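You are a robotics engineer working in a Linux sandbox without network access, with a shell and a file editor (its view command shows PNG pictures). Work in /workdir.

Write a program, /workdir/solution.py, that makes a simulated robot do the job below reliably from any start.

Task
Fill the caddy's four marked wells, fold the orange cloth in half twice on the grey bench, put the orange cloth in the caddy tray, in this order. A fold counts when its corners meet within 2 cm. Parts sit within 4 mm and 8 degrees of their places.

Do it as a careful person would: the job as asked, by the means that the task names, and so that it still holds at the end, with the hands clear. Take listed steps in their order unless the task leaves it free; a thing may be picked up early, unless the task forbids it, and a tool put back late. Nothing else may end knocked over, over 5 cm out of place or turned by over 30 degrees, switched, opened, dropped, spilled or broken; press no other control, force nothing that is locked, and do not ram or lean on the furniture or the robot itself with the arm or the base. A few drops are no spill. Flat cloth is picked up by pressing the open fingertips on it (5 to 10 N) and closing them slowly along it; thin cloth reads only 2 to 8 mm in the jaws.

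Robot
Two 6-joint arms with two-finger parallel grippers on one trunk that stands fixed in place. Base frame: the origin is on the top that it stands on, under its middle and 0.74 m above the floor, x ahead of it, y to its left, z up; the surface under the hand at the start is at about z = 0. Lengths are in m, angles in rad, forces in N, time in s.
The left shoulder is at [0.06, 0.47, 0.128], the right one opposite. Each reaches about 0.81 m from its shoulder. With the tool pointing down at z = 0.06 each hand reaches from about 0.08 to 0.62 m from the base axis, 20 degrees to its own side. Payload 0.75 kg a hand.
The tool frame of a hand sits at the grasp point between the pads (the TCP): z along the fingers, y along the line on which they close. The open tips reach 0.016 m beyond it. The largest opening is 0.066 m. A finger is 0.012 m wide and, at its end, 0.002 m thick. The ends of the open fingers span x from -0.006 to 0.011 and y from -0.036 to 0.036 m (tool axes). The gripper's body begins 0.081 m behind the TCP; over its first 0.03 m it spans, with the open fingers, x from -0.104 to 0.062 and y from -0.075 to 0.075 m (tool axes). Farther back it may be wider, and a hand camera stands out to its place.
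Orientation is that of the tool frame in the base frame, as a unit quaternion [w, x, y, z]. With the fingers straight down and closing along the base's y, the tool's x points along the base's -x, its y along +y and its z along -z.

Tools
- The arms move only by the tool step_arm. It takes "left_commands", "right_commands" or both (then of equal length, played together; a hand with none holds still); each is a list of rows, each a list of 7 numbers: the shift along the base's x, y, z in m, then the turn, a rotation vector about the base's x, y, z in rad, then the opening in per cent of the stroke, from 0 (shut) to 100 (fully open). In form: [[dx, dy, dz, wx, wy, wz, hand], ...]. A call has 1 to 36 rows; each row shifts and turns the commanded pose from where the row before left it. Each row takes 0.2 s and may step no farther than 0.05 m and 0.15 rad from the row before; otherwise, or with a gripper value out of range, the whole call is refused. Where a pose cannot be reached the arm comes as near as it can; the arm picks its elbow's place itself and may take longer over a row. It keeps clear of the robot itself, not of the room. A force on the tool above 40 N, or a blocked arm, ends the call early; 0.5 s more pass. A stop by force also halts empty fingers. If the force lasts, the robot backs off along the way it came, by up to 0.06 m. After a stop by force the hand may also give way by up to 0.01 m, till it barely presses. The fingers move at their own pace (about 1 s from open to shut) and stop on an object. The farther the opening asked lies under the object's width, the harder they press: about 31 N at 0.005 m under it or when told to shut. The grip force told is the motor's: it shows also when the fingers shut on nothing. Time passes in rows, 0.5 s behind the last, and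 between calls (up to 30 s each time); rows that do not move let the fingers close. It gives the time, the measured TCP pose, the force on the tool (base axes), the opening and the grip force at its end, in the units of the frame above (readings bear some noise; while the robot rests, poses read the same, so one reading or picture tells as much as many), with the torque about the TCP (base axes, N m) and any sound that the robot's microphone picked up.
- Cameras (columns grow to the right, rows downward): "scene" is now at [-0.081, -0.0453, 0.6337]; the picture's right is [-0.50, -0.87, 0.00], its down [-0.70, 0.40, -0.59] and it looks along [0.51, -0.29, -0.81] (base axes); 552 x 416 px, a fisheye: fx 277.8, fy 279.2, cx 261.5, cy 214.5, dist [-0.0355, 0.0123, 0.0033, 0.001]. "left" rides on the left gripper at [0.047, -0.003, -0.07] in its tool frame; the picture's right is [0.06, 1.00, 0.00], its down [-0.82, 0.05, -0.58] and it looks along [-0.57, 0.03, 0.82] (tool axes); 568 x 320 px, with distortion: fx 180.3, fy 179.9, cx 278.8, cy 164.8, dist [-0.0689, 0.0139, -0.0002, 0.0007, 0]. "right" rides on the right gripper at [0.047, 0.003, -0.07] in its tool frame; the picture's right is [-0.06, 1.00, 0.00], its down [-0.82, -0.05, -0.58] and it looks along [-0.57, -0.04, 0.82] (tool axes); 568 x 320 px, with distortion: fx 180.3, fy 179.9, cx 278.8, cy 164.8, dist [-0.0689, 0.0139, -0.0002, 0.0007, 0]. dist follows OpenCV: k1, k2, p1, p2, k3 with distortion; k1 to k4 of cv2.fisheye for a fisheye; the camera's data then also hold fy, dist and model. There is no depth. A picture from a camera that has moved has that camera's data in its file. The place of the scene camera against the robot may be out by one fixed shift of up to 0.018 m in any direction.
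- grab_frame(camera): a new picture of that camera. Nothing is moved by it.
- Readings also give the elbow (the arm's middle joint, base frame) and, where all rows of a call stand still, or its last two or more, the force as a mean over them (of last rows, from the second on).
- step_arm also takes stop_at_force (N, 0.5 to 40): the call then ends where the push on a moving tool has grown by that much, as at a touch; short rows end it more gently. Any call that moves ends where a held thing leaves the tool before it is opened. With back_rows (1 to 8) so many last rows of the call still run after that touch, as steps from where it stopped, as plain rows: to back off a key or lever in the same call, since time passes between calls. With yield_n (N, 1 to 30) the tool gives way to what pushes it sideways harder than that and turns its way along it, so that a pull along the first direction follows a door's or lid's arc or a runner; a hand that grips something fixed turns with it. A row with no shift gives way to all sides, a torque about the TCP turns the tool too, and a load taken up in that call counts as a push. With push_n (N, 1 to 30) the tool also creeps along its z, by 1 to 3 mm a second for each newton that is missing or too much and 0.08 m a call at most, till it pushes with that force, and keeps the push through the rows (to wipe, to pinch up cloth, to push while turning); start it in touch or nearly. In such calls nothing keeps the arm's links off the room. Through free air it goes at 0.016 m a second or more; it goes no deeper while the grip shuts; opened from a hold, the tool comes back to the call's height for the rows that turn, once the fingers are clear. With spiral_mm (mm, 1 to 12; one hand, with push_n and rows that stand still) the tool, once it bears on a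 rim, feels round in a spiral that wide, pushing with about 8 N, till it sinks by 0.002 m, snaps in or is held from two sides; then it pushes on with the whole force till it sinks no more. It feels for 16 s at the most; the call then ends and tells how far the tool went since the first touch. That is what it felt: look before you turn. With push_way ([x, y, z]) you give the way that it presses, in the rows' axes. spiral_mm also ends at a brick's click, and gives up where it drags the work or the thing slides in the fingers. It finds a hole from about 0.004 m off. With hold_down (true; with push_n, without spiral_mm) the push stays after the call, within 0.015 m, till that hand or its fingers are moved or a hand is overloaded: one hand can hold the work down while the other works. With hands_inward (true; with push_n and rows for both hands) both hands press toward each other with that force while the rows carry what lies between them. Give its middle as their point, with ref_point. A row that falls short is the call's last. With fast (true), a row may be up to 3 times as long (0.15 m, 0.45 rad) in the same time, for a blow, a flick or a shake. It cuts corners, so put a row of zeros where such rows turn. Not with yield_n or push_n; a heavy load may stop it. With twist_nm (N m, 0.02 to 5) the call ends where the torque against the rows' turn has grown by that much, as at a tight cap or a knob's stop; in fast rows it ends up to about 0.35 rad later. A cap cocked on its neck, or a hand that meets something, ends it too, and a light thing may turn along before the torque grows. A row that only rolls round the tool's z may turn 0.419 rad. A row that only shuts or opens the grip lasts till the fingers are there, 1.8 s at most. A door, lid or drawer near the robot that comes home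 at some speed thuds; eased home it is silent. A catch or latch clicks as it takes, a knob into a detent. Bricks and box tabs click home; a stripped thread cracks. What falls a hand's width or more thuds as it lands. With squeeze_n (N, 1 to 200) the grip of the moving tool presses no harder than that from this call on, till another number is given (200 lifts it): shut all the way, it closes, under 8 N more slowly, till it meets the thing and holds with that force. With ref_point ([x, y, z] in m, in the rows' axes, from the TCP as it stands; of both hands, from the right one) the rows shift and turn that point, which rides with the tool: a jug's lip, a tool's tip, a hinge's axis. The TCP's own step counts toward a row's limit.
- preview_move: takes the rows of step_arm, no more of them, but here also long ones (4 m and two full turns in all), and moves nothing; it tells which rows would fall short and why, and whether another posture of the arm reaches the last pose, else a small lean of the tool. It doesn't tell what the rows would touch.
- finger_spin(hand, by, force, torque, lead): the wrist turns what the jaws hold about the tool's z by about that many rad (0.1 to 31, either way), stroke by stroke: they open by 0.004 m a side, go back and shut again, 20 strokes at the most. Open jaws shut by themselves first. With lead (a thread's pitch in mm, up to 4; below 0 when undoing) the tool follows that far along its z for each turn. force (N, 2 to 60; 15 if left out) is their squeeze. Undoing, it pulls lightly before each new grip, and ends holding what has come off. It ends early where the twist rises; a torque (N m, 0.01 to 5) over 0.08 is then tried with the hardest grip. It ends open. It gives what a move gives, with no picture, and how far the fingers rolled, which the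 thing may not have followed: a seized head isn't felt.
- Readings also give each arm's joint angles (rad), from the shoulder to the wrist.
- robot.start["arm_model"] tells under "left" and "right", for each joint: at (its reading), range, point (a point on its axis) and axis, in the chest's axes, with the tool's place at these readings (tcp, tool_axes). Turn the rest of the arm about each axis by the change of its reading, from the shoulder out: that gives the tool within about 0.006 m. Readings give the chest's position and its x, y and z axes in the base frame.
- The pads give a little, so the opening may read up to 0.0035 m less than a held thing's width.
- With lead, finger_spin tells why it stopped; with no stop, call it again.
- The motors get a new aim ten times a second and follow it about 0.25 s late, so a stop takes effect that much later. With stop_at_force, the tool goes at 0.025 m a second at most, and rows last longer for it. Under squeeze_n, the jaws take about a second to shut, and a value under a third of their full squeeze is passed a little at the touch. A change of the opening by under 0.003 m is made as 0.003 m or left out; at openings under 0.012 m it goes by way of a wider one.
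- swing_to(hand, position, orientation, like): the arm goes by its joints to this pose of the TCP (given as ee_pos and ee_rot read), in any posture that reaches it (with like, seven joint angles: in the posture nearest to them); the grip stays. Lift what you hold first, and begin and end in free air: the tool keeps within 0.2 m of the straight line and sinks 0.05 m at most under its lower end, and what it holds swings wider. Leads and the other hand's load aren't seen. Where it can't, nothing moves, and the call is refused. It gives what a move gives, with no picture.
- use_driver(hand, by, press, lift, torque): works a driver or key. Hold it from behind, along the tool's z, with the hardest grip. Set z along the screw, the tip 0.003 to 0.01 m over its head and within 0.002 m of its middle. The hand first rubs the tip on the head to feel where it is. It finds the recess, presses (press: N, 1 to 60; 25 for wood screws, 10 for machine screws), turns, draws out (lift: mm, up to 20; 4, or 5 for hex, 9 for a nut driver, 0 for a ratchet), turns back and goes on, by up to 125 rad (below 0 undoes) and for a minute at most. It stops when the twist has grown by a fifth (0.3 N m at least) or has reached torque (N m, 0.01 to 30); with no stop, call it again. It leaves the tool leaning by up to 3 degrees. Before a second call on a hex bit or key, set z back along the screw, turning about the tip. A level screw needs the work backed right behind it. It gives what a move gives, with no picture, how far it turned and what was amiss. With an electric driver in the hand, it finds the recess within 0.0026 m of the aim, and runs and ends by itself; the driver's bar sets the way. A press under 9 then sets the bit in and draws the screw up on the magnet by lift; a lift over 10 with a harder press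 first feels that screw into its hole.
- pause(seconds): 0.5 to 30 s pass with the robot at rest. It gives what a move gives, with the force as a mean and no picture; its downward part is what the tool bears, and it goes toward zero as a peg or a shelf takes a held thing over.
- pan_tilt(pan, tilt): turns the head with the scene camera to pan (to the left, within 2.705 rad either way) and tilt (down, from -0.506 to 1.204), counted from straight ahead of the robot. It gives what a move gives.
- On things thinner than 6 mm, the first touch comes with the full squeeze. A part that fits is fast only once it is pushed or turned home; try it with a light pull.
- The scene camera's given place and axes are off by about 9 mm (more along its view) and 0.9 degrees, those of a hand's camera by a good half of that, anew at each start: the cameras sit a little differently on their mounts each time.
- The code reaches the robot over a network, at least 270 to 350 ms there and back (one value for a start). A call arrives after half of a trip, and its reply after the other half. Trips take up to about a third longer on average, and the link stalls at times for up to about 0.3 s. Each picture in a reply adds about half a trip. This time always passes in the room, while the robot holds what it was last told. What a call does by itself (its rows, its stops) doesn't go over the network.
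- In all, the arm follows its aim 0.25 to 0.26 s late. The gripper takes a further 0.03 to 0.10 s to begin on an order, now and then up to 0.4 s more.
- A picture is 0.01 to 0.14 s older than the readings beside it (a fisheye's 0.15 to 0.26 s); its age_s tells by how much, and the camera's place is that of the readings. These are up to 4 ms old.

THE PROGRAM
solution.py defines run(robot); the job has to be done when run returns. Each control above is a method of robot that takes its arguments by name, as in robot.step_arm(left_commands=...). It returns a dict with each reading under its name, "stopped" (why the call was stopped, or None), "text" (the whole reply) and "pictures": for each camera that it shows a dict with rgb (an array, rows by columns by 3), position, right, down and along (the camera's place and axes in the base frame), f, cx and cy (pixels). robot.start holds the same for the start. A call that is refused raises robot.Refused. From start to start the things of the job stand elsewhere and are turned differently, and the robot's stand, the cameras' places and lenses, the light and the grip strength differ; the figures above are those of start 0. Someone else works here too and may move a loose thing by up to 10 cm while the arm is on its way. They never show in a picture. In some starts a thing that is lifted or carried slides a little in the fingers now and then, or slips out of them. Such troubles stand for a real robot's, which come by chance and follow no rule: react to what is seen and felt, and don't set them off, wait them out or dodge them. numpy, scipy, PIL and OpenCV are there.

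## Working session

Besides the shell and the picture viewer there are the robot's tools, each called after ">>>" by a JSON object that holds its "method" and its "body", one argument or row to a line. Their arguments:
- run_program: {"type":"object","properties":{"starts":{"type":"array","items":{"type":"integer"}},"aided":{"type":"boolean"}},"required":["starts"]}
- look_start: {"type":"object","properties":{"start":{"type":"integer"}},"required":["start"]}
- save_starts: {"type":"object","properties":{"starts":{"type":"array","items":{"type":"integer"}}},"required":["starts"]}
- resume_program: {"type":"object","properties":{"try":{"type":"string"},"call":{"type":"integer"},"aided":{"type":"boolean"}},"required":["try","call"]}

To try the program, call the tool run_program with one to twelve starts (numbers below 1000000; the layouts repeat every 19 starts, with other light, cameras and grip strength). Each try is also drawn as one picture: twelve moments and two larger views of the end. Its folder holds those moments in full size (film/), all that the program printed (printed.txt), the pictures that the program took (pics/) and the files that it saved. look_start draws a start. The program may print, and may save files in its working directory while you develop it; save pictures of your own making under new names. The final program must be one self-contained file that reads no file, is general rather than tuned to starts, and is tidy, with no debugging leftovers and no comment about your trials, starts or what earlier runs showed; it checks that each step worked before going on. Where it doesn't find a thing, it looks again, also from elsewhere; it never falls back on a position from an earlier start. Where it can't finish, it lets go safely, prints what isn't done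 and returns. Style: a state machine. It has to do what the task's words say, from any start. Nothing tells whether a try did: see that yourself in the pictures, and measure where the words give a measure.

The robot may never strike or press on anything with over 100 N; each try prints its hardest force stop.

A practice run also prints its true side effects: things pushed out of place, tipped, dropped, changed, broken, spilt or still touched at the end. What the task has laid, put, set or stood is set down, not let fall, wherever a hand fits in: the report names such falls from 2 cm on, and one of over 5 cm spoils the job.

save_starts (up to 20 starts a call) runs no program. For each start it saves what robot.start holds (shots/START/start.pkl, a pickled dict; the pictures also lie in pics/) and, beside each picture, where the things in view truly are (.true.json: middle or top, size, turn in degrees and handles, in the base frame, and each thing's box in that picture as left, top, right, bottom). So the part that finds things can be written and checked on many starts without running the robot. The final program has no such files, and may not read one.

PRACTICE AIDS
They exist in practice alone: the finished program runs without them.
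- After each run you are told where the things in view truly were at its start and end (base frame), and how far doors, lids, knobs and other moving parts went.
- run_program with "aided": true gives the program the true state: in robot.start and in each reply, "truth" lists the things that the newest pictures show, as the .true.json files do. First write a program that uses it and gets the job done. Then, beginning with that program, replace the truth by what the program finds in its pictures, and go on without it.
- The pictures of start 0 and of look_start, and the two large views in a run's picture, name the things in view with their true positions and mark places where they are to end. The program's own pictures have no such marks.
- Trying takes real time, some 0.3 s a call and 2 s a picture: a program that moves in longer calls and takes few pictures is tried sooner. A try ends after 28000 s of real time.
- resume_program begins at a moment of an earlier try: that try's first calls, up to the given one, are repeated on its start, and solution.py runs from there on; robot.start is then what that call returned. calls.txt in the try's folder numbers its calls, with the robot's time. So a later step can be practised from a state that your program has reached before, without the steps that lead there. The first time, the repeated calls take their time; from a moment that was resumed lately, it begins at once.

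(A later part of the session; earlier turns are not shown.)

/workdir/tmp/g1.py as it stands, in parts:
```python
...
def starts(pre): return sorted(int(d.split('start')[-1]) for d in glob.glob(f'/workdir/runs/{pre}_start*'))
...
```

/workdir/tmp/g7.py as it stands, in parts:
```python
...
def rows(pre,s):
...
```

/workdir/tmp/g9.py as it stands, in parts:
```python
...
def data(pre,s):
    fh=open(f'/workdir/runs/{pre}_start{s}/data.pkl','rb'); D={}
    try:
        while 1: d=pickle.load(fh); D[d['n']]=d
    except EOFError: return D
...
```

```bash
cd /workdir/runs; for s in 52 54 48; do echo == $s; awk '/STATE lift_cloth/{buf=""} {buf=buf"\n"$0} /T short/{keep=buf} /T FOLD1/{print keep; exit}' 084_start$s/log.txt | grep -E ' T |corner|closed|HOLD|PINCH|move|level' | cut -c1-210 | tail -32; done
```

```text
== 52
#241    move left [0.1982 0.2935 0.1168] lag [0.2 0.9 4.9] [-0.5 -0.4  0.5] F [-0.4, -0.3, 3.2] 0.066 0.1
#241    move right [0.2188 0.0445 0.1168] lag [-3.5 -3.7  3. ] [ 0.6  0.4 -0.8] F [-4.0, -13.0, -3.0] 0.0658 0.1
#244    move left [0.1956 0.2737 0.0418] lag [0.8 2.3 0.9] [ 0.3 -0.1 -0.2] F [0.7, -0.2, 2.9] 0.066 0.1
#244    move right [0.2098 0.0597 0.0418] lag [ 2.6 -0.3  5. ] [ 0.4 -0.1  0.1] F [0.4, 1.8, 3.7] 0.0658 0.0
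#245 corner left 0.71 0.7 [0.1919 0.3017 0.    ] off [-0. -3.  0.] vis -2.6 used -2.7 true (3, array([2, 0, 1]))
#246 corner right 0.84 0.84 [0.2114 0.031  0.    ] off [-3. -2.  0.] vis 3.2 used 3.2 true (0, array([4, 4, 1]))
#246 T before 0.98 0.024 [215  35   1] [474  72  24] [463 334   1] [194 302   1] meet []
#247    move left [0.2009 0.2761 0.0238] lag [-1.   0.5 -0.6] [ 0.2  0.1 -0.3] F [-0.6, -0.1, 4.5] 0.06 0.0
#247    move right [0.2166 0.0578 0.0238] lag [-1.8 -1.5 -1.6] [-0.4 -0.3  0.3] F [-2.9, -6.9, 1.4] 0.0598 0.0
#251 level left [np.float64(7.4), np.float64(3.6)] 2.9 miss 0.062 y_z 0.009
#251 level right [np.float64(5.7), np.float64(7.8)] 5.1 miss -0.034 y_z 0.017
#253 closed left [-1.5 25.5 -3.4] 0.0029
#253 closed right [ -4.3 -20.7  -3.4] 0.0087
#254    move left [0.246  0.2784 0.046 ] lag [-2.   6.   0.6] [ 1.   0.9 -0.2] F [1.2, -1.2, -7.4] 0.0029 22.7
#254    move right [0.2568 0.0647 0.0466] lag [ 3.5 -3.6 -1.1] [-0.5 -0.2  0.2] F [-4.8, -12.8, -0.4] 0.0018 23.0
#254 T peeled 0.82 0.047 [264  45  30] [466  78  25] [456 339   1] [243 305  29] meet []
#254 PINCH 215 {'left': np.float64(0.02272945750192685), 'right': np.float64(0.025585557587390374)} [np.float64(0.7), np.float64(0.84)]
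#254 HOLD left 0.0029 22.7 (3, array([-2, 20, -1]))
#254 HOLD right 0.0018 23.0 (0, array([  3, -15,   1]))
#255    move left [0.2925 0.2734 0.1962] lag [ 0.5 -0.1  3.2] [-0.   0.1  0.2] F [-4.8, 3.2, -4.4] 0.0029 22.8
#255    move right [0.2925 0.0534 0.1961] lag [  6.9   2.  -12.7] [-1.7  0.5  0.5] F [2.6, 6.2, -1.3] 0.0018 22.7
#256    move left [0.19   0.2734 0.3062] lag [ 4.8 -3.9  4.8] [0.1 0.3 0.2] F [4.2, -4.5, 5.0] 0.0029 23.4
#256    move right [0.19   0.0518 0.3058] lag [ 3.1  7.5 -4.7] [-0.4 -0.1 -0.1] F [4.4, 14.9, 6.5] 0.0018 23.3
#256 HOLD left 0.0029 23.4 (3, array([ 0, 19, -2]))
#256 HOLD right 0.0018 23.3 (0, array([  2, -15,  -5]))
#256 T hang 0.14 0.309 [195  48 280] [220 106  22] [255 350  78] [195 290 293] meet []
#257    move left [0.44   0.2734 0.1212] lag [ 0.5  2.5 -8.7] [ 0.1  1.  -0.2] F [10.9, -3.8, 0.1] 0.0029 23.2
#257    move right [0.44   0.0518 0.1208] lag [ 0.5 -5.7  5.3] [0.9 0.1 0.1] F [-11.2, -12.5, -2.5] 0.0018 23.5
#257 T short 0.62 0.111 [441  36 102] [273  70   1] [303 341   5] [440 297  96] meet []
== 54
#288    move left [0.2406 0.2635 0.1168] lag [-0.8  3.6  1.3] [0.  0.5 0.8] F [-3.1, 3.9, -0.5] 0.0659 0.0
#288    move right [0.2009 0.0172 0.1168] lag [-1.  -4.5  1.7] [ 0.4 -0.2 -0.8] F [-3.0, -11.1, -1.6] 0.0659 0.0
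#291    move left [0.2372 0.2389 0.0418] lag [ 2.7 -3.3  4.3] [-0.6 -0.5 -0.3] F [0.4, 1.0, 2.4] 0.0659 0.2
#291    move right [0.1964 0.0338 0.0418] lag [0.7 2.3 4. ] [ 0.1  0.1 -0. ] F [-1.8, -5.8, 2.5] 0.0659 0.0
#292 corner left 0.77 0.82 [0.238  0.2696 0.    ] off [ 1. -6.  0.] vis -0.7 used -0.7 true (1, array([39, -3, 17]))
#293 corner right 0.79 0.89 [0.1924 0.0048 0.    ] off [-2. -2.  0.] vis 4.5 used 4.4 true (0, array([25,  1,  5]))
#293 T before 0.85 0.018 [217   6   5] [277 267  17] [473 264   5] [436  22   1] meet []
#294    move left [0.2393 0.2428 0.0238] lag [-0.8 -1.1  0.6] [-0.  -0.2 -0.2] F [0.5, -0.9, 4.4] 0.0598 0.1
#294    move right [0.2047 0.0294 0.0238] lag [-2.1  2.7  1.9] [ 0.5 -0.6  0.5] F [-0.6, -1.0, 2.1] 0.06 0.2
#295    move left [0.24   0.2438 0.0233] lag [-1.  -0.8  0.2] [ 0.1 -0.3 -0.2] F [0.2, -1.3, 3.3] 0.0598 0.0
#295    move right [0.2069 0.0267 0.0219] lag [-1.4  3.   1.8] [ 0.3 -0.2  0.4] F [1.0, 2.9, 4.1] 0.06 0.0
#300 level left [np.float64(6.9), np.float64(4.1)] 3.4 miss 0.047 y_z 0.038
#300 level right [np.float64(1.4), np.float64(5.2)] 1.1 miss -0.063 y_z 0.016
#302 closed left [-1.8 25.  -3.8] 0.0064
#302 closed right [ -1.1 -25.8  -1.2] 0.0032
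#303    move left [0.2831 0.2344 0.0474] lag [-3.6  1.1 -1. ] [ 0.7  1.2 -0.7] F [-1.1, -3.3, -7.3] 0.0022 31.4
#303    move right [0.2498 0.0227 0.0431] lag [ -0.1  -4.1 -13.7] [-0.9  0.3  0.6] F [-0.5, 1.8, -4.4] 0.0022 23.5
#303 T peeled 0.71 0.047 [251  -2  17] [298 262  17] [465 270   5] [437  26   1] meet []
#303 PINCH 215 {'left': np.float64(0.022977309079136175), 'right': np.float64(0.022946972243952795)} [np.float64(0.82), np.float64(0.89)]
#303 HOLD left 0.0022 31.4 (1, array([ 17,  26, -13]))
#303 HOLD right 0.0022 23.5 (0, array([  1, -20,   4]))
#304    move left [0.3074 0.2395 0.1962] lag [ 2.4 -1.6 -1.4] [ 0.6  0.5 -0.5] F [-1.6, -0.3, -5.1] 0.0022 31.7
#304    move right [0.3074 0.0189 0.1963] lag [1.  2.5 5.7] [ 0.6 -0.1 -0. ] F [-8.6, -13.8, -6.6] 0.0022 23.4
#305    move left [0.19   0.2395 0.3062] lag [ 6. -2.  6.] [ 0.3 -0.2  0.2] F [5.2, -6.8, 5.7] 0.0022 32.2
#305    move right [0.19   0.0173 0.3061] lag [ 5.6  3.9 -1.4] [0.1 0.3 0.1] F [4.0, 11.9, 6.8] 0.0022 24.0
#305 HOLD left 0.0022 32.2 (1, array([ 18,  30, -13]))
#305 HOLD right 0.0022 24.0 (0, array([  6, -22,  -4]))
#305 T hang 0.08 0.313 [202   1 285] [214 269 283] [172 314  90] [208  54  45] meet []
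#306    move left [0.44   0.2395 0.1212] lag [ 0.7 -0.4 -8.7] [ 0.1  0.8 -0. ] F [11.2, -8.6, 0.7] 0.0022 31.8
#306    move right [0.44   0.0157 0.1208] lag [ -0.8   0.9 -12.3] [-0.2  1.1  0.3] F [15.5, 19.0, 1.1] 0.0022 23.8
#306 T short 0.55 0.114 [441   0  82] [452 267  83] [318 309   1] [291  40   1] meet []
== 48
#302    move left [0.2302 0.2899 0.1168] lag [-3.5  3.7  2.3] [0.3 1.3 0. ] F [-3.7, 3.3, -1.1] 0.066 0.0
#302    move right [0.1292 0.0726 0.116 ] lag [ 0.1 -0.4  1.9] [ 0.  -0.9 -0.4] F [-0.5, -2.9, 1.4] 0.0657 0.1
#305    move left [0.2341 0.2736 0.0418] lag [ 4.  -2.5  4.6] [-0.5 -0.4 -0.1] F [1.1, -0.5, 2.8] 0.066 0.1
#305    move right [0.1359 0.0808 0.041 ] lag [-1.3  0.6  4.7] [ 0.7 -0.4 -0.1] F [-0.2, 1.8, 3.4] 0.0657 0.1
#306 corner left 0.74 0.79 [0.2442 0.2997 0.    ] off [14. -2.  0.] vis -2.5 used -2.4 true (0, array([-1, -5,  1]))
#307 corner right 0.68 0.68 [0.1228 0.0582 0.    ] off [9. 6. 0.] vis 2.1 used 2.1 true (1, array([47,  8,  1]))
#307 T before 0.77 0.023 [243 295   1] [170  66   1] [328 -17   6] [383 149   1] meet []
#308    move left [0.2393 0.273  0.0238] lag [-3.1 -0.3 -1.8] [ 0.1  0.3 -0.5] F [-2.4, 1.3, 3.4] 0.06 0.1
#308    move right [0.1392 0.0781 0.023 ] lag [-0.1  0.3  0.3] [ 0.1 -0.   0.2] F [-0.3, 2.9, 2.8] 0.0597 0.1
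#309    move left [0.2423 0.2734 0.0256] lag [-4.2  1.2 -3.6] [ 0.1  0.3 -0.1] F [-5.5, 4.0, 1.0] 0.06 0.1
#309    move right [0.1393 0.0778 0.0227] lag [-0.2  0.5  0.2] [0.1 0.1 0.3] F [0.5, 3.7, 4.7] 0.0597 0.1
#314 level left [np.float64(5.6), np.float64(3.3)] 1.9 miss 0.038 y_z -0.003
#314 level right [np.float64(6.2), np.float64(9.8)] 5.4 miss -0.060 y_z -0.013
#316 closed left [-1.2 29.1 -2.3] 0.0024
#316 closed right [ -0.3 -16.5  -5.5] 0.0096
#317    move left [0.2833 0.2517 0.045 ] lag [-2.9  2.8 -1.9] [ 0.7  1.2 -0.4] F [0.5, -0.8, -7.3] 0.0021 28.1
#317    move right [0.1724 0.063  0.0479] lag [  8.3  -9.6 -16.5] [-2.1  1.   0.2] F [0.0, 3.5, -5.2] 0.0084 25.7
#317 T peeled 0.65 0.053 [290 275  26] [197  53   1] [331 -25   6] [388 145   1] meet []
#317 PINCH 222 {'left': np.float64(0.022568390824671672), 'right': np.float64(0.01845978058875643)} [np.float64(0.79), np.float64(0.68)]
#317 HOLD left 0.0021 28.1 (0, array([ 9, 20, -1]))
#317 HOLD right 0.0084 25.7 (1, array([ 17,   3, -15]))
#318    move left [0.2648 0.2719 0.1962] lag [ 3.3 -0.1 -1.3] [ 1.   0.3 -0.5] F [1.1, -0.4, -3.5] 0.0021 28.2
#318    move right [0.2648 0.0465 0.1963] lag [ 7.9  0.1 -1.7] [-0.4  1.2 -0.4] F [-3.4, -6.8, -5.9] 0.0084 25.5
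#319    move left [0.19   0.2719 0.3062] lag [ 3.4 -2.7  5.7] [ 0.3 -0.4 -0.1] F [3.8, -5.3, 5.6] 0.0021 28.1
#319    move right [0.19   0.0432 0.3058] lag [ 5.1  6.  -1.9] [-0.3  0.6  0.1] F [5.5, 18.8, 8.7] 0.0084 25.5
#319 HOLD left 0.0021 28.1 (0, array([-4, 20, -1]))
#319 HOLD right 0.0084 25.5 (1, array([ -6,   3, -38]))
#319 T hang 0.14 0.322 [190 290 295] [189  56 250] [169  28  89] [165 260  89] meet []
#320    move left [0.44   0.2719 0.1212] lag [ 0.4  0.1 -6.3] [ 0.2  0.8 -0. ] F [10.8, -5.2, -0.3] 0.0021 28.6
#320    move right [0.44   0.0432 0.1208] lag [-1.5 -3.6  4.3] [1.1 0.4 0.5] F [-9.6, -10.3, -4.5] 0.0087 26.0
#320 T short 0.4 0.124 [438 296  98] [430  48  70] [376 -17   9] [343 241  22] meet []
```

```bash
cd /workdir; grep -l MISS runs/*/log.txt | sed 's/_start.*//' | uniq -c; grep -n -B22 -A12 'MISS' dev_077/p9_fold.py 2>/dev/null | cut -c1-200 | head -80; grep -l MISS dev_0*/p9_fold.py
```

```text
      1 runs/079
     12 runs/080
dev_080/p9_fold.py
```

```bash
cd /workdir; grep -n -B22 -A16 'MISS' dev_080/p9_fold.py | cut -c1-200 | head -70; grep -n -E '^(TRAIL|LANDING|HANG)' dev_08*/p9_fold.py; cd tmp; python g7.py 080 0 8 15 7 | grep -v -E 'AIM|LOWER' | cut -c1-160
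```

```text
399-    def take_aim(self, fold, pitch=None):
400-        """Poises the held edge over the corners of the lower half, which may slide meanwhile."""
401-        self.hold = self.aim_fold(fold)
402-        for _ in range(3):
403-            self.poise_edge(0.0, fold.sense, pitch)
404-            self.check_hold(HANDS)
405-            self.see_targets(self.targets, 0.03)
406-            aimed, self.hold = self.hold, self.aim_fold(fold)
407-            log("AIM", (1000 * (self.hold.origin - aimed.origin)).round(1))  #D
408-            if np.linalg.norm(self.hold.origin - aimed.origin) < 0.008:
409-                break
410-
411-    def meet_corners(self, fold):
412-        """Lowers the held edge until its corners are right for the lower ones, which may slide meanwhile."""
413-        arms = self.arms
414-        self.take_aim(fold)
415-        for tries_left in (2, 1, 0):
416-            self.lower_edge(0.0, fold.sense)
417-            self.check_hold(HANDS)
418-            self.see_targets(self.targets, 0.03, resting=True)
419-            tips, goals, aimed = {hand: level(arms.point(hand, TIP)) for hand in HANDS}, tips_of(self.aim_fold(fold)), tips_of(self.hold)
420-            misses = {hand: goals[hand] - tips[hand] for hand in HANDS}
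421:            log("MISS", [(1000 * m).round(1) for m in misses.values()])  #D
422-            if not tries_left or np.linalg.norm(list(misses.values()), axis=1).max() < fold.tolerance:
423-                return
424-            self.targets = {hand: corner._replace(tip=corner.tip + aimed[hand] - tips[hand])
425-                            for hand, corner in self.targets.items()}
426-            arms.shift({hand: (HIGH + 0.015) * UP - fold.sense * 0.012 * self.hold.along for hand in HANDS}, 0.015)
427-            self.hold = self.aim_fold(fold)
428-            self.poise_edge(0.0, fold.sense)
429-
430-    def close_fold(self):
431-        """Lays the held corners on those of the lower half."""
432-        self.meet_corners(FIRST)
433-        self.creases.append(self.hold.along)
434-        self.leave_edge(0.0, FIRST.sense)
435-        T("FOLD1")  #D
436-        return self.survey_cloth
437-
dev_080/p9_fold.py:7:HANG = ((-0.175, 0.31), (-0.175, 0.29))
dev_080/p9_fold.py:8:TRAIL = ((-0.175, 0.27), (-0.115, 0.24), (-0.025, 0.215), (0.075, 0.125), (0.115, 0.11))
dev_081/p9_fold.py:7:HANG = ((0.175, 0.31), (0.175, 0.29))
dev_081/p9_fold.py:8:TRAIL = ((0.175, 0.27), (0.115, 0.24), (0.025, 0.215), (-0.075, 0.125), (-0.115, 0.11), (-0.075, 0.105))
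dev_081/p9_fold.py:17:LANDING = ((-0.063, 0.062, 0.3), (-0.027, 0.032, PITCH), (0.0, 0.016, PITCH))
dev_082/p9_fold.py:7:HANG = ((0.175, 0.31), (0.175, 0.29))
dev_082/p9_fold.py:8:TRAIL = ((0.175, 0.27), (0.115, 0.24), (0.025, 0.215), (-0.075, 0.125), (-0.115, 0.11), (-0.075, 0.105))
dev_082/p9_fold.py:17:LANDING = ((-0.06, 0.065, 0.15), (-0.025, 0.035, 0.3), (0.0, 0.016, PITCH))
dev_083/p9_fold.py:7:HANG = ((0.175, 0.31), (0.175, 0.29))
dev_083/p9_fold.py:8:TRAIL = ((0.175, 0.27), (0.115, 0.24), (0.025, 0.215), (-0.075, 0.125), (-0.115, 0.11), (-0.075, 0.105))
dev_083/p9_fold.py:17:LANDING = ((-0.06, 0.065, 0.15), (-0.025, 0.035, 0.3), (0.0, 0.016, PITCH))
dev_084/p9_fold.py:7:HANG = ((0.175, 0.31), (0.175, 0.29))
dev_084/p9_fold.py:8:TRAIL = ((0.175, 0.27), (0.115, 0.24), (0.025, 0.215), (-0.075, 0.125), (-0.115, 0.11), (-0.075, 0.105))
dev_084/p9_fold.py:17:LANDING = ((-0.06, 0.065, 0.15), (-0.025, 0.035, 0.3), (0.0, 0.016, PITCH))
-- 0 sense 1 PINCH 224 [18, 7] ['0.87', '0.85'] yaw 5
  201 short  up-lo ( 76  16  51) ( 64  14  60) lo moved (  0   0   0) (  0   0   0) 
  207 high   up-lo ( 27  11  43) ( 43   6  51) lo moved (  0   0   0) (  0   0   0) tip-lo ( 34 -12  39)( 41  14  36)
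  213 down   up-lo ( 21   7  10) ( 36  -3   8) lo moved (  1   1   2) (  3   7   4) tip-lo ( 29 -13   0)( 34   6  -7)
       MISS [ ([-1.3, 1.1, 0. ]),  ([-4.1, 0.6, 0. ])] 
  216 opened up-lo ( 14  -2  15) ( 58   8  11) lo moved ( 11   6   0) ( 12  -1   0) 
  217 free   up-lo ( 44   1  18) ( 61   6   8) lo moved (  6  -4   0) (  7  -5   0) 
  223 opened up-lo (-10  -7  17) ( 60   7  -4) lo moved (  3 -11   0) ( 12  -4   1) 
  225 ironed up-lo (  8  -4  26) ( 61  10   2) lo moved ( -2  -7   0) (  5  -8  -2) 
  225 FOLD1  up-lo (  8  -4  26) ( 61  10   2) lo moved ( -2  -7   0) (  5  -8  -2) 
-- 8 sense 1 PINCH 225 [18, 1] ['0.83', '0.31'] yaw -3
  252 short  up-lo ( 71  31  39) ( 60  25  57) lo moved (  0   0   0) (  0   0   0) 
  256 high   up-lo ( 37  18  33) ( 49  12  52) lo moved ( -3  -6   0) (-12  -7   0) tip-lo ( 43  -2  29)( 49  16  35)
  260 high   up-lo ( 33  13  31) ( 45   7  50) lo moved ( -1  -9   0) (-17 -11   0) tip-lo ( 39  -7  27)( 44  11  33)
  266 down   up-lo ( 25   3  -3) ( 39   4  18) lo moved (  0  -2  -4) (-21 -10  -1) tip-lo ( 29 -16  -6)( 38   9   2)
       MISS [ ([-0.2, -0.7, 0. ]),  ([-2.8, -2.1, 0. ])] 
  269 opened up-lo ( 26   2  -7) ( 42   8  17) lo moved (  7   4  -4) (-14  -2   5) 
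  270 free   up-lo ( -8 -10 -11) ( 60   8  12) lo moved (  0 -12  -1) (-23 -11   1) 
  276 opened up-lo (-11 -14  -8) ( 61  12  -4) lo moved (  5  -9  -4) (-20 -12   1) 
  278 ironed up-lo (-12 -14  -9) ( 66  10   3) lo moved ( -1 -11  -3) (-27 -16   0) 
  278 FOLD1  up-lo (-12 -14  -9) ( 66  10   3) lo moved ( -1 -11  -3) (-27 -16   0) 
-- 15 sense -1 PINCH 232 [17, 20] ['0.91', '0.23'] yaw -12
  216 short  up-lo ( 77  25  47) ( 48  31  72) lo moved (  0   0   0) (  0   0   0) 
  219 high   up-lo ( 40  10  34) ( 41  14  55) lo moved ( -3 -12   0) ( -3 -12   0) tip-lo ( 38  -7  32)( 41  23  30)
  222 high   up-lo ( 41  12  32) ( 39  14  54) lo moved ( -6 -24   0) ( -5 -25   0) tip-lo ( 39  -6  30)( 39  24  30)
  226 high   up-lo ( 40  12  30) ( 40  12  55) lo moved (-11 -38   0) ( -8 -36   0) tip-lo ( 38  -5  28)( 40  21  31)
  231 down   up-lo ( 38  11  -6) ( 22   7  12) lo moved (-26 -49   0) ( -2 -38   5) tip-lo ( 37  -6  -8)( 22  17 -12)
       MISS [ ([-4.4, 2.7, 0. ]),  ([-2.6, -3.2, 0. ])] 
  234 opened up-lo ( 30  13   5) ( -2   5   3) lo moved (-29 -50   1) ( -2 -39   3) 
  235 free   up-lo ( 38  12   1) ( -3   6   2) lo moved (-27 -48   2) ( -2 -42   3) 
  241 opened up-lo (  9  12  15) ( -5   5  -1) lo moved (-33 -50  -2) ( -4 -41  -3) 
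  243 ironed up-lo ( 47  11   5) ( -6   6   6) lo moved (-32 -46  -1) ( -4 -41  -9) 
  243 FOLD1  up-lo ( 47  11   5) ( -6   6   6) lo moved (-32 -46  -1) ( -4 -41  -9) 
-- 7 sense 1 PINCH 210 [20, 24] ['0.9', '0.72'] yaw 6
  305 short  up-lo ( 84 -11  40) ( 75  -5  43) lo moved (  0   0   0) (  0   0   0) 
  310 high   up-lo ( 48  -1  35) ( 35   6  33) lo moved (-10   1   0) (  0   1   0) tip-lo ( 47 -20  33)( 40  26  30)
  316 down   up-lo ( 37   0  -3) ( 26   7  -1) lo moved (-17   4   0) (  6   6  -1) tip-lo ( 37 -19  -5)( 30  27  -4)
       MISS [ ([1.9, 6.1, 0. ]),  ([1.6, 3. , 0. ])] 
  319 opened up-lo ( 32  -1  -6) ( 15  16  -3) lo moved (-13   3   0) ( 11   5  -2) 
  320 free   up-lo ( 28  -1  -5) ( 12  11  -3) lo moved (-18   5   0) (  4   3   0) 
  326 opened up-lo ( 32  -1  -6) ( 11  12  -3) lo moved (-14   3   1) (  8   3  -2) 
  328 ironed up-lo ( 31  -1  -5) ( 13  11  -4) lo moved (-20   2   0) (  3  -1   0) 
  328 FOLD1  up-lo ( 31  -1  -5) ( 13  11  -4) lo moved (-20   2   0) (  3  -1   0) 
```

```bash
cd /workdir/tmp; cat g17.py; diff ../dev_082/p9_fold.py ../dev_083/p9_fold.py | grep -v '#D' | head -60; diff ../dev_082/p5_cloth.py ../dev_083/p5_cloth.py
```

```text
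import sys,re,pickle,numpy as np
from g1 import starts
from scipy.spatial.transform import Rotation as Ro
def load(p):
    D={}
    with open(p,'rb') as f:
        while True:
            try: d=pickle.load(f); D[d['n']]=d
            except Exception: return D
R=[]
for pre in sys.argv[1:]:
  for s in starts(pre):
    D=load(f'/workdir/runs/{pre}_start{s}/data.pkl'); L=open(f'/workdir/runs/{pre}_start{s}/log.txt').read().split('\n'); st=None
    for i,l in enumerate(L):
        if '== STATE' in l: st=l.split()[3]
        if ' PINCH ' in l:
            n=int(l.split()[0][1:]); v=[float(x) for x in re.findall(r'float64\((.*?)\)',l)]
            if len(v)<4 or min(v[2:])<0.3: continue
            for k,h in enumerate(('left','right')):
                w,x,y,z=D[n]['r'][h+'_ee_rot']; A=Ro.from_quat([x,y,z,w]).as_matrix(); fa=np.cross(A[:,1],[0,0,1]); fa/=np.linalg.norm(fa)
                m=[q for q in L[i:i+3] if 'HOLD '+h in q]
                if not m: continue
                t=np.array(re.findall(r'\[(.*?)\]',m[0])[0].split(','),float)
                R.append((st=='lift_strip',k,A[2,0],1000*v[k],-t@fa))
R=np.array(R)
for f in (0,1):
  for k in (0,1):
    for lo,hi in ((-1,-.5),(-.5,-.35),(-.35,-.22),(-.22,-.08),(-.08,.08),(.08,.22),(.22,.35),(.35,.5),(.5,1)):
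        S=R[(R[:,0]==f)&(R[:,1]==k)&(R[:,2]>lo)&(R[:,2]<=hi)]
        if len(S): print('fold',f+1,'LR'[k],lo,hi,len(S),'inset %.0f±%.0f true %.0f±%.0f'%(S[:,3].mean(),S[:,3].std(),S[:,4].mean(),S[:,4].std()))
153,154c153,154
<         arms, (middle, out, span) = self.arms, hold
<         poses = abreast(middle - 0.022 * out, out, span + 0.016, -PIN)
---
>         arms, (middle, out, span), twice = self.arms, hold, len(self.creases) == 2
>         poses = abreast(middle - (0.028 if twice else 0.022) * out + 0.005 * twice * left_of(out), out, span + 0.024 + 0.008 * twice, -PIN)
159c159
<         self.open_out({hand: out for hand in HANDS}, 0.048)
---
>         self.open_out({hand: out for hand in HANDS}, 0.046 if twice else 0.048)
161,163c161,166
<                    turns={hand: np.outer([1, 1, 0, 0], 0.11 * np.cross(UP, out)) for hand in HANDS})
<         arms.shift({hand: 0.06 * UP for hand in HANDS}, 0.03)
---
>                    turns={hand: np.outer([1, 1, 0, 0], (0.06 if twice else 0.11) * np.cross(UP, out)) for hand in HANDS})
>         if twice:
>             arms.shift({"right": 0.06 * UP}, 0.03)
>             self.crimp("left", out)
>         arms.shift({hand: 0.06 * UP for hand in HANDS[:2 - twice]}, 0.03)
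165a169,178
>     def crimp(self, hand, out):
>         """Bends the cloth between the open fingertips into a ridge, which turns its curled edge down."""
>         arms = self.arms
>         arms.level_jaws([hand], 6)
>         ramp = np.linspace(arms.opening[hand], arms.opening[hand] - CRIMP, 5)[1:]
>         arms.press({hand: ramp}, 6, shifts={hand: np.tile(-CRIMP / 8 * out, (4, 1))})
> 
356c369,371
<         return self.close_fold if self.see_targets(0.06) or self.tries["lift"] > 2 else self.spread_cloth
---
>         square = self.see_targets(0.06)
>         square &= self.near_targets(LANDING[0], 0.045)
>         return self.close_fold if square or self.tries["lift"] > 2 else self.spread_cloth
373a389,396
>     def near_targets(self, station, reach):
>         """Brings the held edge to a station on its way down, and looks at the lower half again, as it may slide."""
>         distance, height, pitch = station
>         self.carry_edge(self.aim_fold(), [(distance + 0.004 * len(self.creases), height, pitch)], 0.012, trust=1.0)
>         self.check_hold(HANDS)
>         return self.see_targets(reach)
> 
375,380c398,399
<         """Lays the held corners on those of the lower half, which is watched on the way, as it may slide."""
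<         for station, reach in zip(LANDING, (0.045, 0.03)):
<             self.carry_edge(self.aim_fold(), [station], 0.012, trust=1.0)
<             self.check_hold(HANDS)
<             self.see_targets(reach)
---
>         """Lays the held corners on those of the lower half."""
>         self.near_targets(LANDING[1], 0.03)
414a434
>         self.near_targets(LANDING[0], 0.045)
507a528
579a601
4c4
< INSET = 0.018               # an edge is pinched this far from its end
---
> INSET = 0.022               # an edge is pinched this far from its end
140c140
<     toe = TIP + [np.clip(-0.025 * plan.axes[2, 0], -0.005, 0.005), 0, 0]
---
>     toe = TIP + [np.clip(-0.025 * plan.axes[2, 0], 0.0, 0.005), 0, 0]
```

```bash
cd /workdir/tmp; cat > g21.py <<'EOF'
# slack of the top edge against the hang's skew, all lay_half attempts
import sys,re,pickle,numpy as np
from g1 import starts
from g7 import rows
from scipy.spatial.transform import Rotation as Ro
def load(p):
    D={}
    with open(p,'rb') as f:
        while True:
            try: d=pickle.load(f); D[d['n']]=d
            except Exception: return D
def tips(D,n):
    o=[]
    for h in('left','right'):
        w,x,y,z=D[n]['r'][h+'_ee_rot']; A=Ro.from_quat([x,y,z,w]).as_matrix(); o.append(np.array(D[n]['r'][h+'_ee_pos'])+A@[0.0025,0,0.016])
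    return 1000*np.array(o)
out=[]
for pre in sys.argv[1:]:
  for s in starts(pre):
    L=rows(pre,s); D=load(f'/workdir/runs/{pre}_start{s}/data.pkl')
    for j in [j for j,x in enumerate(L) if x['tag']=='hang']:
        if L[j+1]['tag']!='short' and not any(x['tag']=='short' for x in L[j:j+4]): continue
        k=min(k for k in range(j,len(L)) if L[k]['tag']=='short'); h=L[j]['c']; o=np.argsort(-h[:,2]); up=sorted(o[:2],key=lambda k:-h[k,1]); c0=L[k]['c']; lo=sorted(o[2:],key=lambda k:-c0[k,1])
        b=max(q for q in range(j) if L[q]['tag']=='before'); p=max(q for q in range(j) if L[q]['tag']=='PINCH'); cb=L[b]['c']
        ins=[1000*float(x) for x in re.findall(r'float64\((.*?)\)',L[p]['l'])[:2]]; span=int(L[p]['l'].split()[2])
        t=tips(D,L[j]['n']); ts=tips(D,L[k]['n']); w=np.linalg.norm(cb[up[0]]-cb[up[1]])
        nxt=[x for x in L[k:] if x['tag'] in('FOLD1','hang')]; e=(np.nan,)*3
        if nxt and nxt[0]['tag']=='FOLD1':
            c=nxt[0]['c']; e=(c[lo[0],0]-c[up[0],0],c[lo[1],0]-c[up[1],0],max(np.linalg.norm(c[up[n]]-c[lo[n]]) for n in(0,1)))
        gaps=[1000*D[L[j]['n']]['r'][x+'_finger_gap'] for x in('left','right')]
        out.append((pre,s,w,span,*ins,np.linalg.norm(t[0]-t[1]),np.linalg.norm(ts[0]-ts[1]),np.linalg.norm(h[up[0]]-h[up[1]]),*gaps,t[0,2]-t[1,2],ts[0,2]-ts[1,2],h[up[0],2]-t[0,2],h[up[1],2]-t[1,2],h[lo[0],2],h[lo[1],2],h[lo,1].mean()-t[:,1].mean(),c0[lo,1].mean()-ts[:,1].mean(),c0[lo[0],0]-c0[lo[1],0],*e))
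print('        width span insets | hangspan shortspan corners | gaps | dz hang, short | corner-tip z | lo z | lat hang, short, dx | errs')
for r in sorted(out,key=lambda r:r[18]): print('%s %3s  %3d %3d %2d %2d | %3d %3d %3d | %.1f %.1f | %3d %3d | %3d %3d | %3d %3d | %4d %4d %4d | %4.0f %4.0f = %3.0f'%r)
pickle.dump(out,open('g21.pkl','wb'))
EOF
python g21.py 081 082 083 084
```

```text
        width span insets | hangspan shortspan corners | gaps | dz hang, short | corner-tip z | lo z | lat hang, short, dx | errs
084  48  240 222 22 18 | 216 227 238 | 2.1 8.4 |   7 -11 |   0 -38 |  89  89 |  -17  -46  -33 |   -2  -57 =  62
081  16  270 215 15 23 | 216 218 263 | 2.3 2.7 |  -2   0 |  -1  23 |  59  92 |  -40  -40  -41 |  nan  nan = nan
081  17  273 226 17 20 | 224 233 258 | 2.2 2.3 |   3 -14 |  -1  17 |  41  73 |  -16  -28  -43 |  nan  nan = nan
082   3  276 244 14 13 | 240 245 250 | 1.8 2.2 |  -5   7 |  13  -9 |  34  69 |  -23  -27  -36 |  nan  nan = nan
083   1  272 213 22 27 | 214 216 240 | 3.1 2.2 |  -2   2 |   8  24 |  60  66 |  -21  -27  -13 |    5   -1 =  16
083   8  270 230 22 12 | 229 235 264 | 2.3 2.7 |   5   3 |   1   5 |  46  61 |  -11  -24  -30 |  -16  -12 =  18
081  17  273 226 17 20 | 232 234 266 | 2.2 2.3 |   6  -6 |  -1  17 |  45  68 |  -10  -23  -37 |  nan  nan = nan
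084  47  277 219 22 25 | 213 221 252 | 2.7 2.1 |   7   4 |  21   3 |  67  46 |   -4  -21    7 |  nan  nan = nan
081  17  266 222 17 20 | 223 226 260 | 9.4 2.5 |  14  -7 |  -1  17 |  57  59 |    3  -20  -29 |  nan  nan = nan
081   5  269 233 20 16 | 238 237 248 | 2.9 2.3 |  -9   0 |  10   5 |  64 102 |   -5  -17  -48 |  -32  -14 =  36
084  47  275 218 25 23 | 208 221 239 | 1.8 2.4 |   4   8 |  22   4 |  76  47 |   -3  -17   13 |   21  -17 =  24
083   5  271 214 23 22 | 217 224 255 | 2.0 2.3 |   4   9 |   1   6 |  52  54 |  -16  -14   -8 |    0   -4 =  15
081  17  274 224 18 21 | 229 229 268 | 2.2 2.3 |   8 -10 |   1  10 |  45  53 |    7  -13  -27 |  nan  nan = nan
081  17  271 230 19 22 | 226 233 264 | 2.3 8.8 |  10 -10 | -14  13 |  63  81 |    4  -13  -55 |  nan  nan = nan
081  16  270 215 15 23 | 223 223 276 | 2.3 2.7 |  -6   3 |  -1  14 |  54  68 |  -23  -13   -4 |  nan  nan = nan
082   6  274 244 19  4 | 243 243 259 | 2.9 2.2 |   1   8 |  17  15 |  51  62 |  -12  -12   -8 |    4  -20 =  22
082   4  267 213 16 23 | 224 227 277 | 2.8 2.2 |   6   2 |  -3  -1 |  42  79 |  -11  -12  -61 |  -11    9 =  39
084  47  274 234 16 25 | 221 229 254 | 2.4 2.4 |  10  10 |  -4  -2 |  70  39 |   -7  -12   19 |  nan  nan = nan
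081  17  274 224 18 21 | 224 228 265 | 2.2 2.3 |   9  -8 |   0  10 |  44  51 |    8  -11  -24 |  nan  nan = nan
081  17  271 230 19 22 | 221 232 260 | 2.3 8.8 |  11 -11 | -13  12 |  62  79 |    5  -11  -51 |  nan  nan = nan
084  51  272 216 22 25 | 212 219 262 | 2.0 2.3 |   1   2 |   1   1 |  52  45 |   -2  -11   -5 |    2    0 =   8
081  17  276 235 18 20 | 228 235 263 | 2.3 7.3 |   8  -8 |  -9  13 |  66  88 |    4  -10  -60 |  nan  nan = nan
081  17  274 237 18 20 | 229 235 266 | 2.2 7.4 |  10  -6 | -14  13 |  60  90 |   -1  -10  -65 |  nan  nan = nan
081  17  274 237 18 20 | 226 234 264 | 2.2 7.3 |   9  -7 | -13  14 |  56  93 |   -5   -9  -68 |  nan  nan = nan
081  17  276 235 18 20 | 227 232 262 | 2.3 7.3 |  17  -7 | -10  14 |  67  81 |   11   -9  -59 |  nan  nan = nan
081  17  266 222 17 20 | 231 238 267 | 9.4 2.5 |  13  -9 |  -3  17 |  60  58 |    6   -8  -20 |  nan  nan = nan
081   3  274 229  7 24 | 233 243 254 | 1.9 2.2 |  -2   8 |  -4   1 |  46  83 |   -7   -7  -62 |  -22   19 =  29
084  50  272 220 18 29 | 212 223 241 | 2.0 2.0 |  18  -3 |  -3   8 |  62  38 |   -3   -7   -2 |    0   26 =  32
082  17  266 223 18 22 | 225 230 260 | 1.7 2.1 |   9  -8 |   1   4 |  46  53 |   12   -7  -27 |   -5  -13 =  16
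081  17  273 227 19 21 | 223 234 259 | 2.3 2.5 |  10  -8 |   1  12 |  47  55 |    9   -7  -22 |  nan  nan = nan
081  15  261 215 15 12 | 231 231 271 | 2.1 7.7 |   7   3 |   4  14 |  66  38 |    3   -7    5 |  nan  nan = nan
083   4  276 211 23 28 | 210 224 258 | 2.2 1.8 |   8   6 |  -2  25 |  44  38 |   -3   -6    2 |  -17  -10 =  19
082   7  269 211 21 22 | 219 229 267 | 2.1 2.1 |   6   3 |   1  -2 |  46  41 |    9   -6  -13 |  -11   -9 =  12
082  10  272 218 21 21 | 219 229 255 | 2.4 1.9 |   9   1 |  -2  -9 |  46  45 |   15   -6  -29 |  -22    0 =  23
081  11  271 221 17 20 | 229 229 263 | 2.4 1.9 |  -3   2 |   0   1 |  48  52 |   -5   -5   -1 |  nan  nan = nan
081  17  269 229 18 21 | 228 230 271 | 2.3 3.1 |   7  -8 | -12   2 |  59  84 |   -2   -5  -49 |  nan  nan = nan
081   3  274 229  7 24 | 238 239 259 | 1.9 2.2 |   3  13 |  -4   1 |  45  75 |    0   -5  -41 |  nan  nan = nan
081  11  271 221 17 20 | 234 230 268 | 2.4 1.9 |  -7   6 |   2   0 |  50  56 |   -9   -4    2 |  -13  -15 =  20
081  17  273 227 19 21 | 221 231 258 | 2.3 2.5 |  10  -5 |  -1  12 |  43  54 |    9   -3  -22 |  nan  nan = nan
081  17  269 229 18 21 | 225 228 269 | 2.2 3.1 |   8 -12 | -11   2 |  58  80 |   -3   -3  -48 |  nan  nan = nan
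083   1  272 211 23 26 | 213 224 259 | 8.8 2.2 |   6   3 |  18  -1 |  59  36 |   12   -3   45 |  nan  nan = nan
083   6  271 209 21 26 | 216 220 269 | 2.2 1.6 |  -5   1 |   0  12 |  49  43 |   -1   -2    2 |   -2   -7 =  12
082   1  273 235 16 18 | 231 234 264 | 2.2 2.4 |  -6   4 |   4   0 |  48  54 |   -2   -1   -4 |  -12   -4 =  19
083  15  278 221 23 24 | 212 224 253 | 1.8 1.6 |   3   0 |  10  14 |  25  37 |    6   -1  -19 |  -16   -9 =  18
081  16  271 237  8 21 | 239 248 257 | 2.3 8.4 |  -2   5 |  -5  18 |  49  55 |    0   -1   -9 |  nan  nan = nan
084  41  276 228 21 21 | 216 226 230 | 2.1 1.5 |   2   1 |   1  20 |  49  41 |   -4   -1    4 |  -11   -8 =  21
081  16  271 244 19  2 | 241 245 275 | 2.3 2.7 |   6   1 |   4  -7 |  56  64 |    2    1  -20 |  nan  nan = nan
082   2  266 224 19  6 | 232 232 267 | 2.2 2.8 |  10  -2 |   3  -8 |  60  44 |    7    1   -4 |    5  -57 =  57
083   8  275 223 22 27 | 217 224 255 | 2.3 2.3 |   8   1 |   0   0 |  46  50 |   17    1  -20 |  nan  nan = nan
081   8  278 247 19  2 | 243 247 264 | 2.3 2.3 |  -1  10 |   4   0 |  51  71 |   -1    2  -17 |  -36  -22 =  38
084  55  265 208 23 29 | 209 210 252 | 1.9 1.9 |  12  -7 |   8  10 |  61  51 |    2    4   -2 |    2    6 =   9
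081  16  271 237  8 21 | 234 247 251 | 2.3 8.7 |  11   9 |  -5  17 |  50  46 |    7    4   -2 |  nan  nan = nan
081  18  279 221 19 20 | 224 232 269 | 2.2 2.4 |  -2   0 |   1   0 |  40  47 |    7    4   -7 |  -48  -10 =  49
082  13  268 233 10 21 | 236 244 260 | 2.2 2.2 |   6  10 |   9  -4 |  52  42 |   11    4   -3 |   -4    4 =  12
081   1  267 228 16 16 | 228 237 258 | 8.7 2.9 |   0  -6 |  24   0 |  56  73 |    4    4   -2 |  -36   21 =  44
081  12  273 226 19 23 | 221 231 247 | 2.5 2.3 |   9   1 |  11 -10 |  65  36 |   18    4    0 |  -31   36 =  41
082   3  273 234 18 21 | 224 233 237 | 1.9 1.8 |   8   4 |  25  -3 |  47  33 |   23    5   -8 |    0    4 =  12
083  12  268 224 18 26 | 221 230 250 | 2.2 2.2 |  16  -7 |  25  -9 |  54  27 |   26    6    3 |   -8   11 =  13
081  16  271 244 19  2 | 246 247 280 | 2.3 2.7 |  -5   2 |   4  -7 |  56  71 |    1    8  -13 |  nan  nan = nan
082  14  272 230 19 19 | 227 232 259 | 2.2 1.6 |   2  -9 |   0   1 |  46  34 |   25   10    7 |  -11   -3 =  22
084  49  264 218 23 26 | 212 216 245 | 9.9 2.3 |  -2   7 |   2  -3 |  40  57 |   12   11  -17 |  nan  nan = nan
083  11  272 225 23 24 | 214 223 243 | 2.2 3.0 |   7   6 |   8  -4 |  59  65 |   15   11  -19 |    8   32 =  34
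083  18  269 207 23 24 | 212 224 255 | 2.2 2.6 |   4   1 |  14  12 |  56  57 |    4   11    2 |  -12    3 =  25
081  16  256 213 16 22 | 224 224 276 | 9.1 2.3 |  -3   1 |  -7   6 |  56  59 |    5   12   -5 |  nan  nan = nan
084  54  265 231 20 24 | 218 225 245 | 1.8 2.7 |  10   7 |  37  -1 |  60  66 |   19   12  -14 |  nan  nan = nan
081  16  256 213 16 22 | 220 222 273 | 9.1 2.3 |   1   2 |  -3   4 |  55  51 |   12   12   -2 |  nan  nan = nan
084  40  275 214 23 25 | 206 217 245 | 2.2 2.2 |  -1   8 |   2  -4 |  55  42 |   19   14    3 |  -25    0 =  25
081  15  277 228 19 20 | 221 233 246 | 2.7 1.9 |   1   0 |  15   1 |  44  44 |   18   14  -10 |  -44    6 =  54
084  45  264 194 24 27 | 206 206 252 | 2.2 2.2 |  14  -8 |   3   0 |  63  35 |   25   14   20 |  -25  -14 =  42
083   0  274 211 25 26 | 211 218 259 | 2.5 2.8 |   0   0 |  18   2 |  62  44 |   25   15   12 |    4  -18 =  18
084  56  270 214 20 27 | 212 219 266 | 2.2 2.0 |   5   3 |   5   7 |  58  56 |   10   17  -19 |  -23  -16 =  24
082   9  261 206 20 19 | 224 224 266 | 2.5 2.5 |  13   4 |   3   0 |  82  39 |   23   18   20 |  -44   -2 =  46
081  16  259 238  9 22 | 239 241 257 | 1.9 2.3 |   0   6 |  30   2 |  58  46 |   20   19    4 |  nan  nan = nan
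081  16  273 225 17 18 | 232 236 280 | 2.3 1.9 |  -7   5 |  -1   5 |  46  44 |   13   19    9 |  nan  nan = nan
083  18  266 216 25 15 | 217 217 270 | 1.5 2.2 |   2   0 | -11   3 |  59  51 |   17   19   10 |  nan  nan = nan
081  16  273 225 17 18 | 226 234 274 | 2.3 1.9 |   9   4 |  -1   6 |  45  22 |   29   20   14 |  nan  nan = nan
081  16  271 223 18 17 | 233 233 276 | 2.3 1.9 |  -6   6 |  16   3 |  54  46 |   12   20   13 |  nan  nan = nan
081  16  271 223 18 17 | 229 232 272 | 2.3 1.9 |   8   5 |  16   4 |  60  30 |   29   22   16 |  nan  nan = nan
081   0  275 227 21 21 | 220 231 248 | 2.2 2.2 |   5   3 |  14  17 |  65  39 |   30   24   20 |  -33  -12 =  33
081  10  269 217 21 21 | 222 225 253 | 2.7 2.2 |   4   0 |  -1 -11 |  78  44 |   38   25   16 |  -38  -19 =  39
081  16  259 238  9 22 | 238 243 258 | 1.9 2.3 |   6  10 |  30   2 |  60  41 |   27   25   11 |  nan  nan = nan
081  16  274 219 18 22 | 226 230 271 | 2.3 2.3 |  -3   6 |   0  -2 |  64  56 |   24   26   -8 |  nan  nan = nan
084  49  274 223 22 25 | 212 218 246 | 2.3 2.5 |   1   8 |   0  -4 |  57  61 |   29   26   -5 |  -19   10 =  23
083   2  273 214 23 25 | 214 224 248 | 2.6 2.2 |   6   2 |   1   1 |  72  42 |   37   29   22 |   -3   18 =  23
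081  16  274 219 18 22 | 225 231 269 | 2.3 2.3 |   1   9 |   0  -3 |  62  49 |   28   29   -3 |  nan  nan = nan
082  16  269 217 16 21 | 225 231 271 | 2.3 1.9 |   6   7 |   0  -3 |  56  35 |   49   39   24 |  -12   -3 =  13
084  49  260 215 18 27 | 221 222 232 | 2.8 3.0 |   3   9 |  16  20 |  73  56 |   32   40   16 |  nan  nan = nan
084  52  267 215 22 25 | 206 225 242 | 2.9 1.8 |   9 -14 |  -1  -5 |  78  22 |   61   41   30 |  -25   -3 =  25
084  54  268 215 22 22 | 214 218 268 | 2.2 2.2 |   7   3 | -13  -3 |  90  45 |   52   44   27 |  -62   30 =  62
083  16  270 207 22 26 | 217 218 280 | 2.3 1.9 |   0   5 |  11  -7 |  63  48 |   38   65   18 |    1   53 =  54
```

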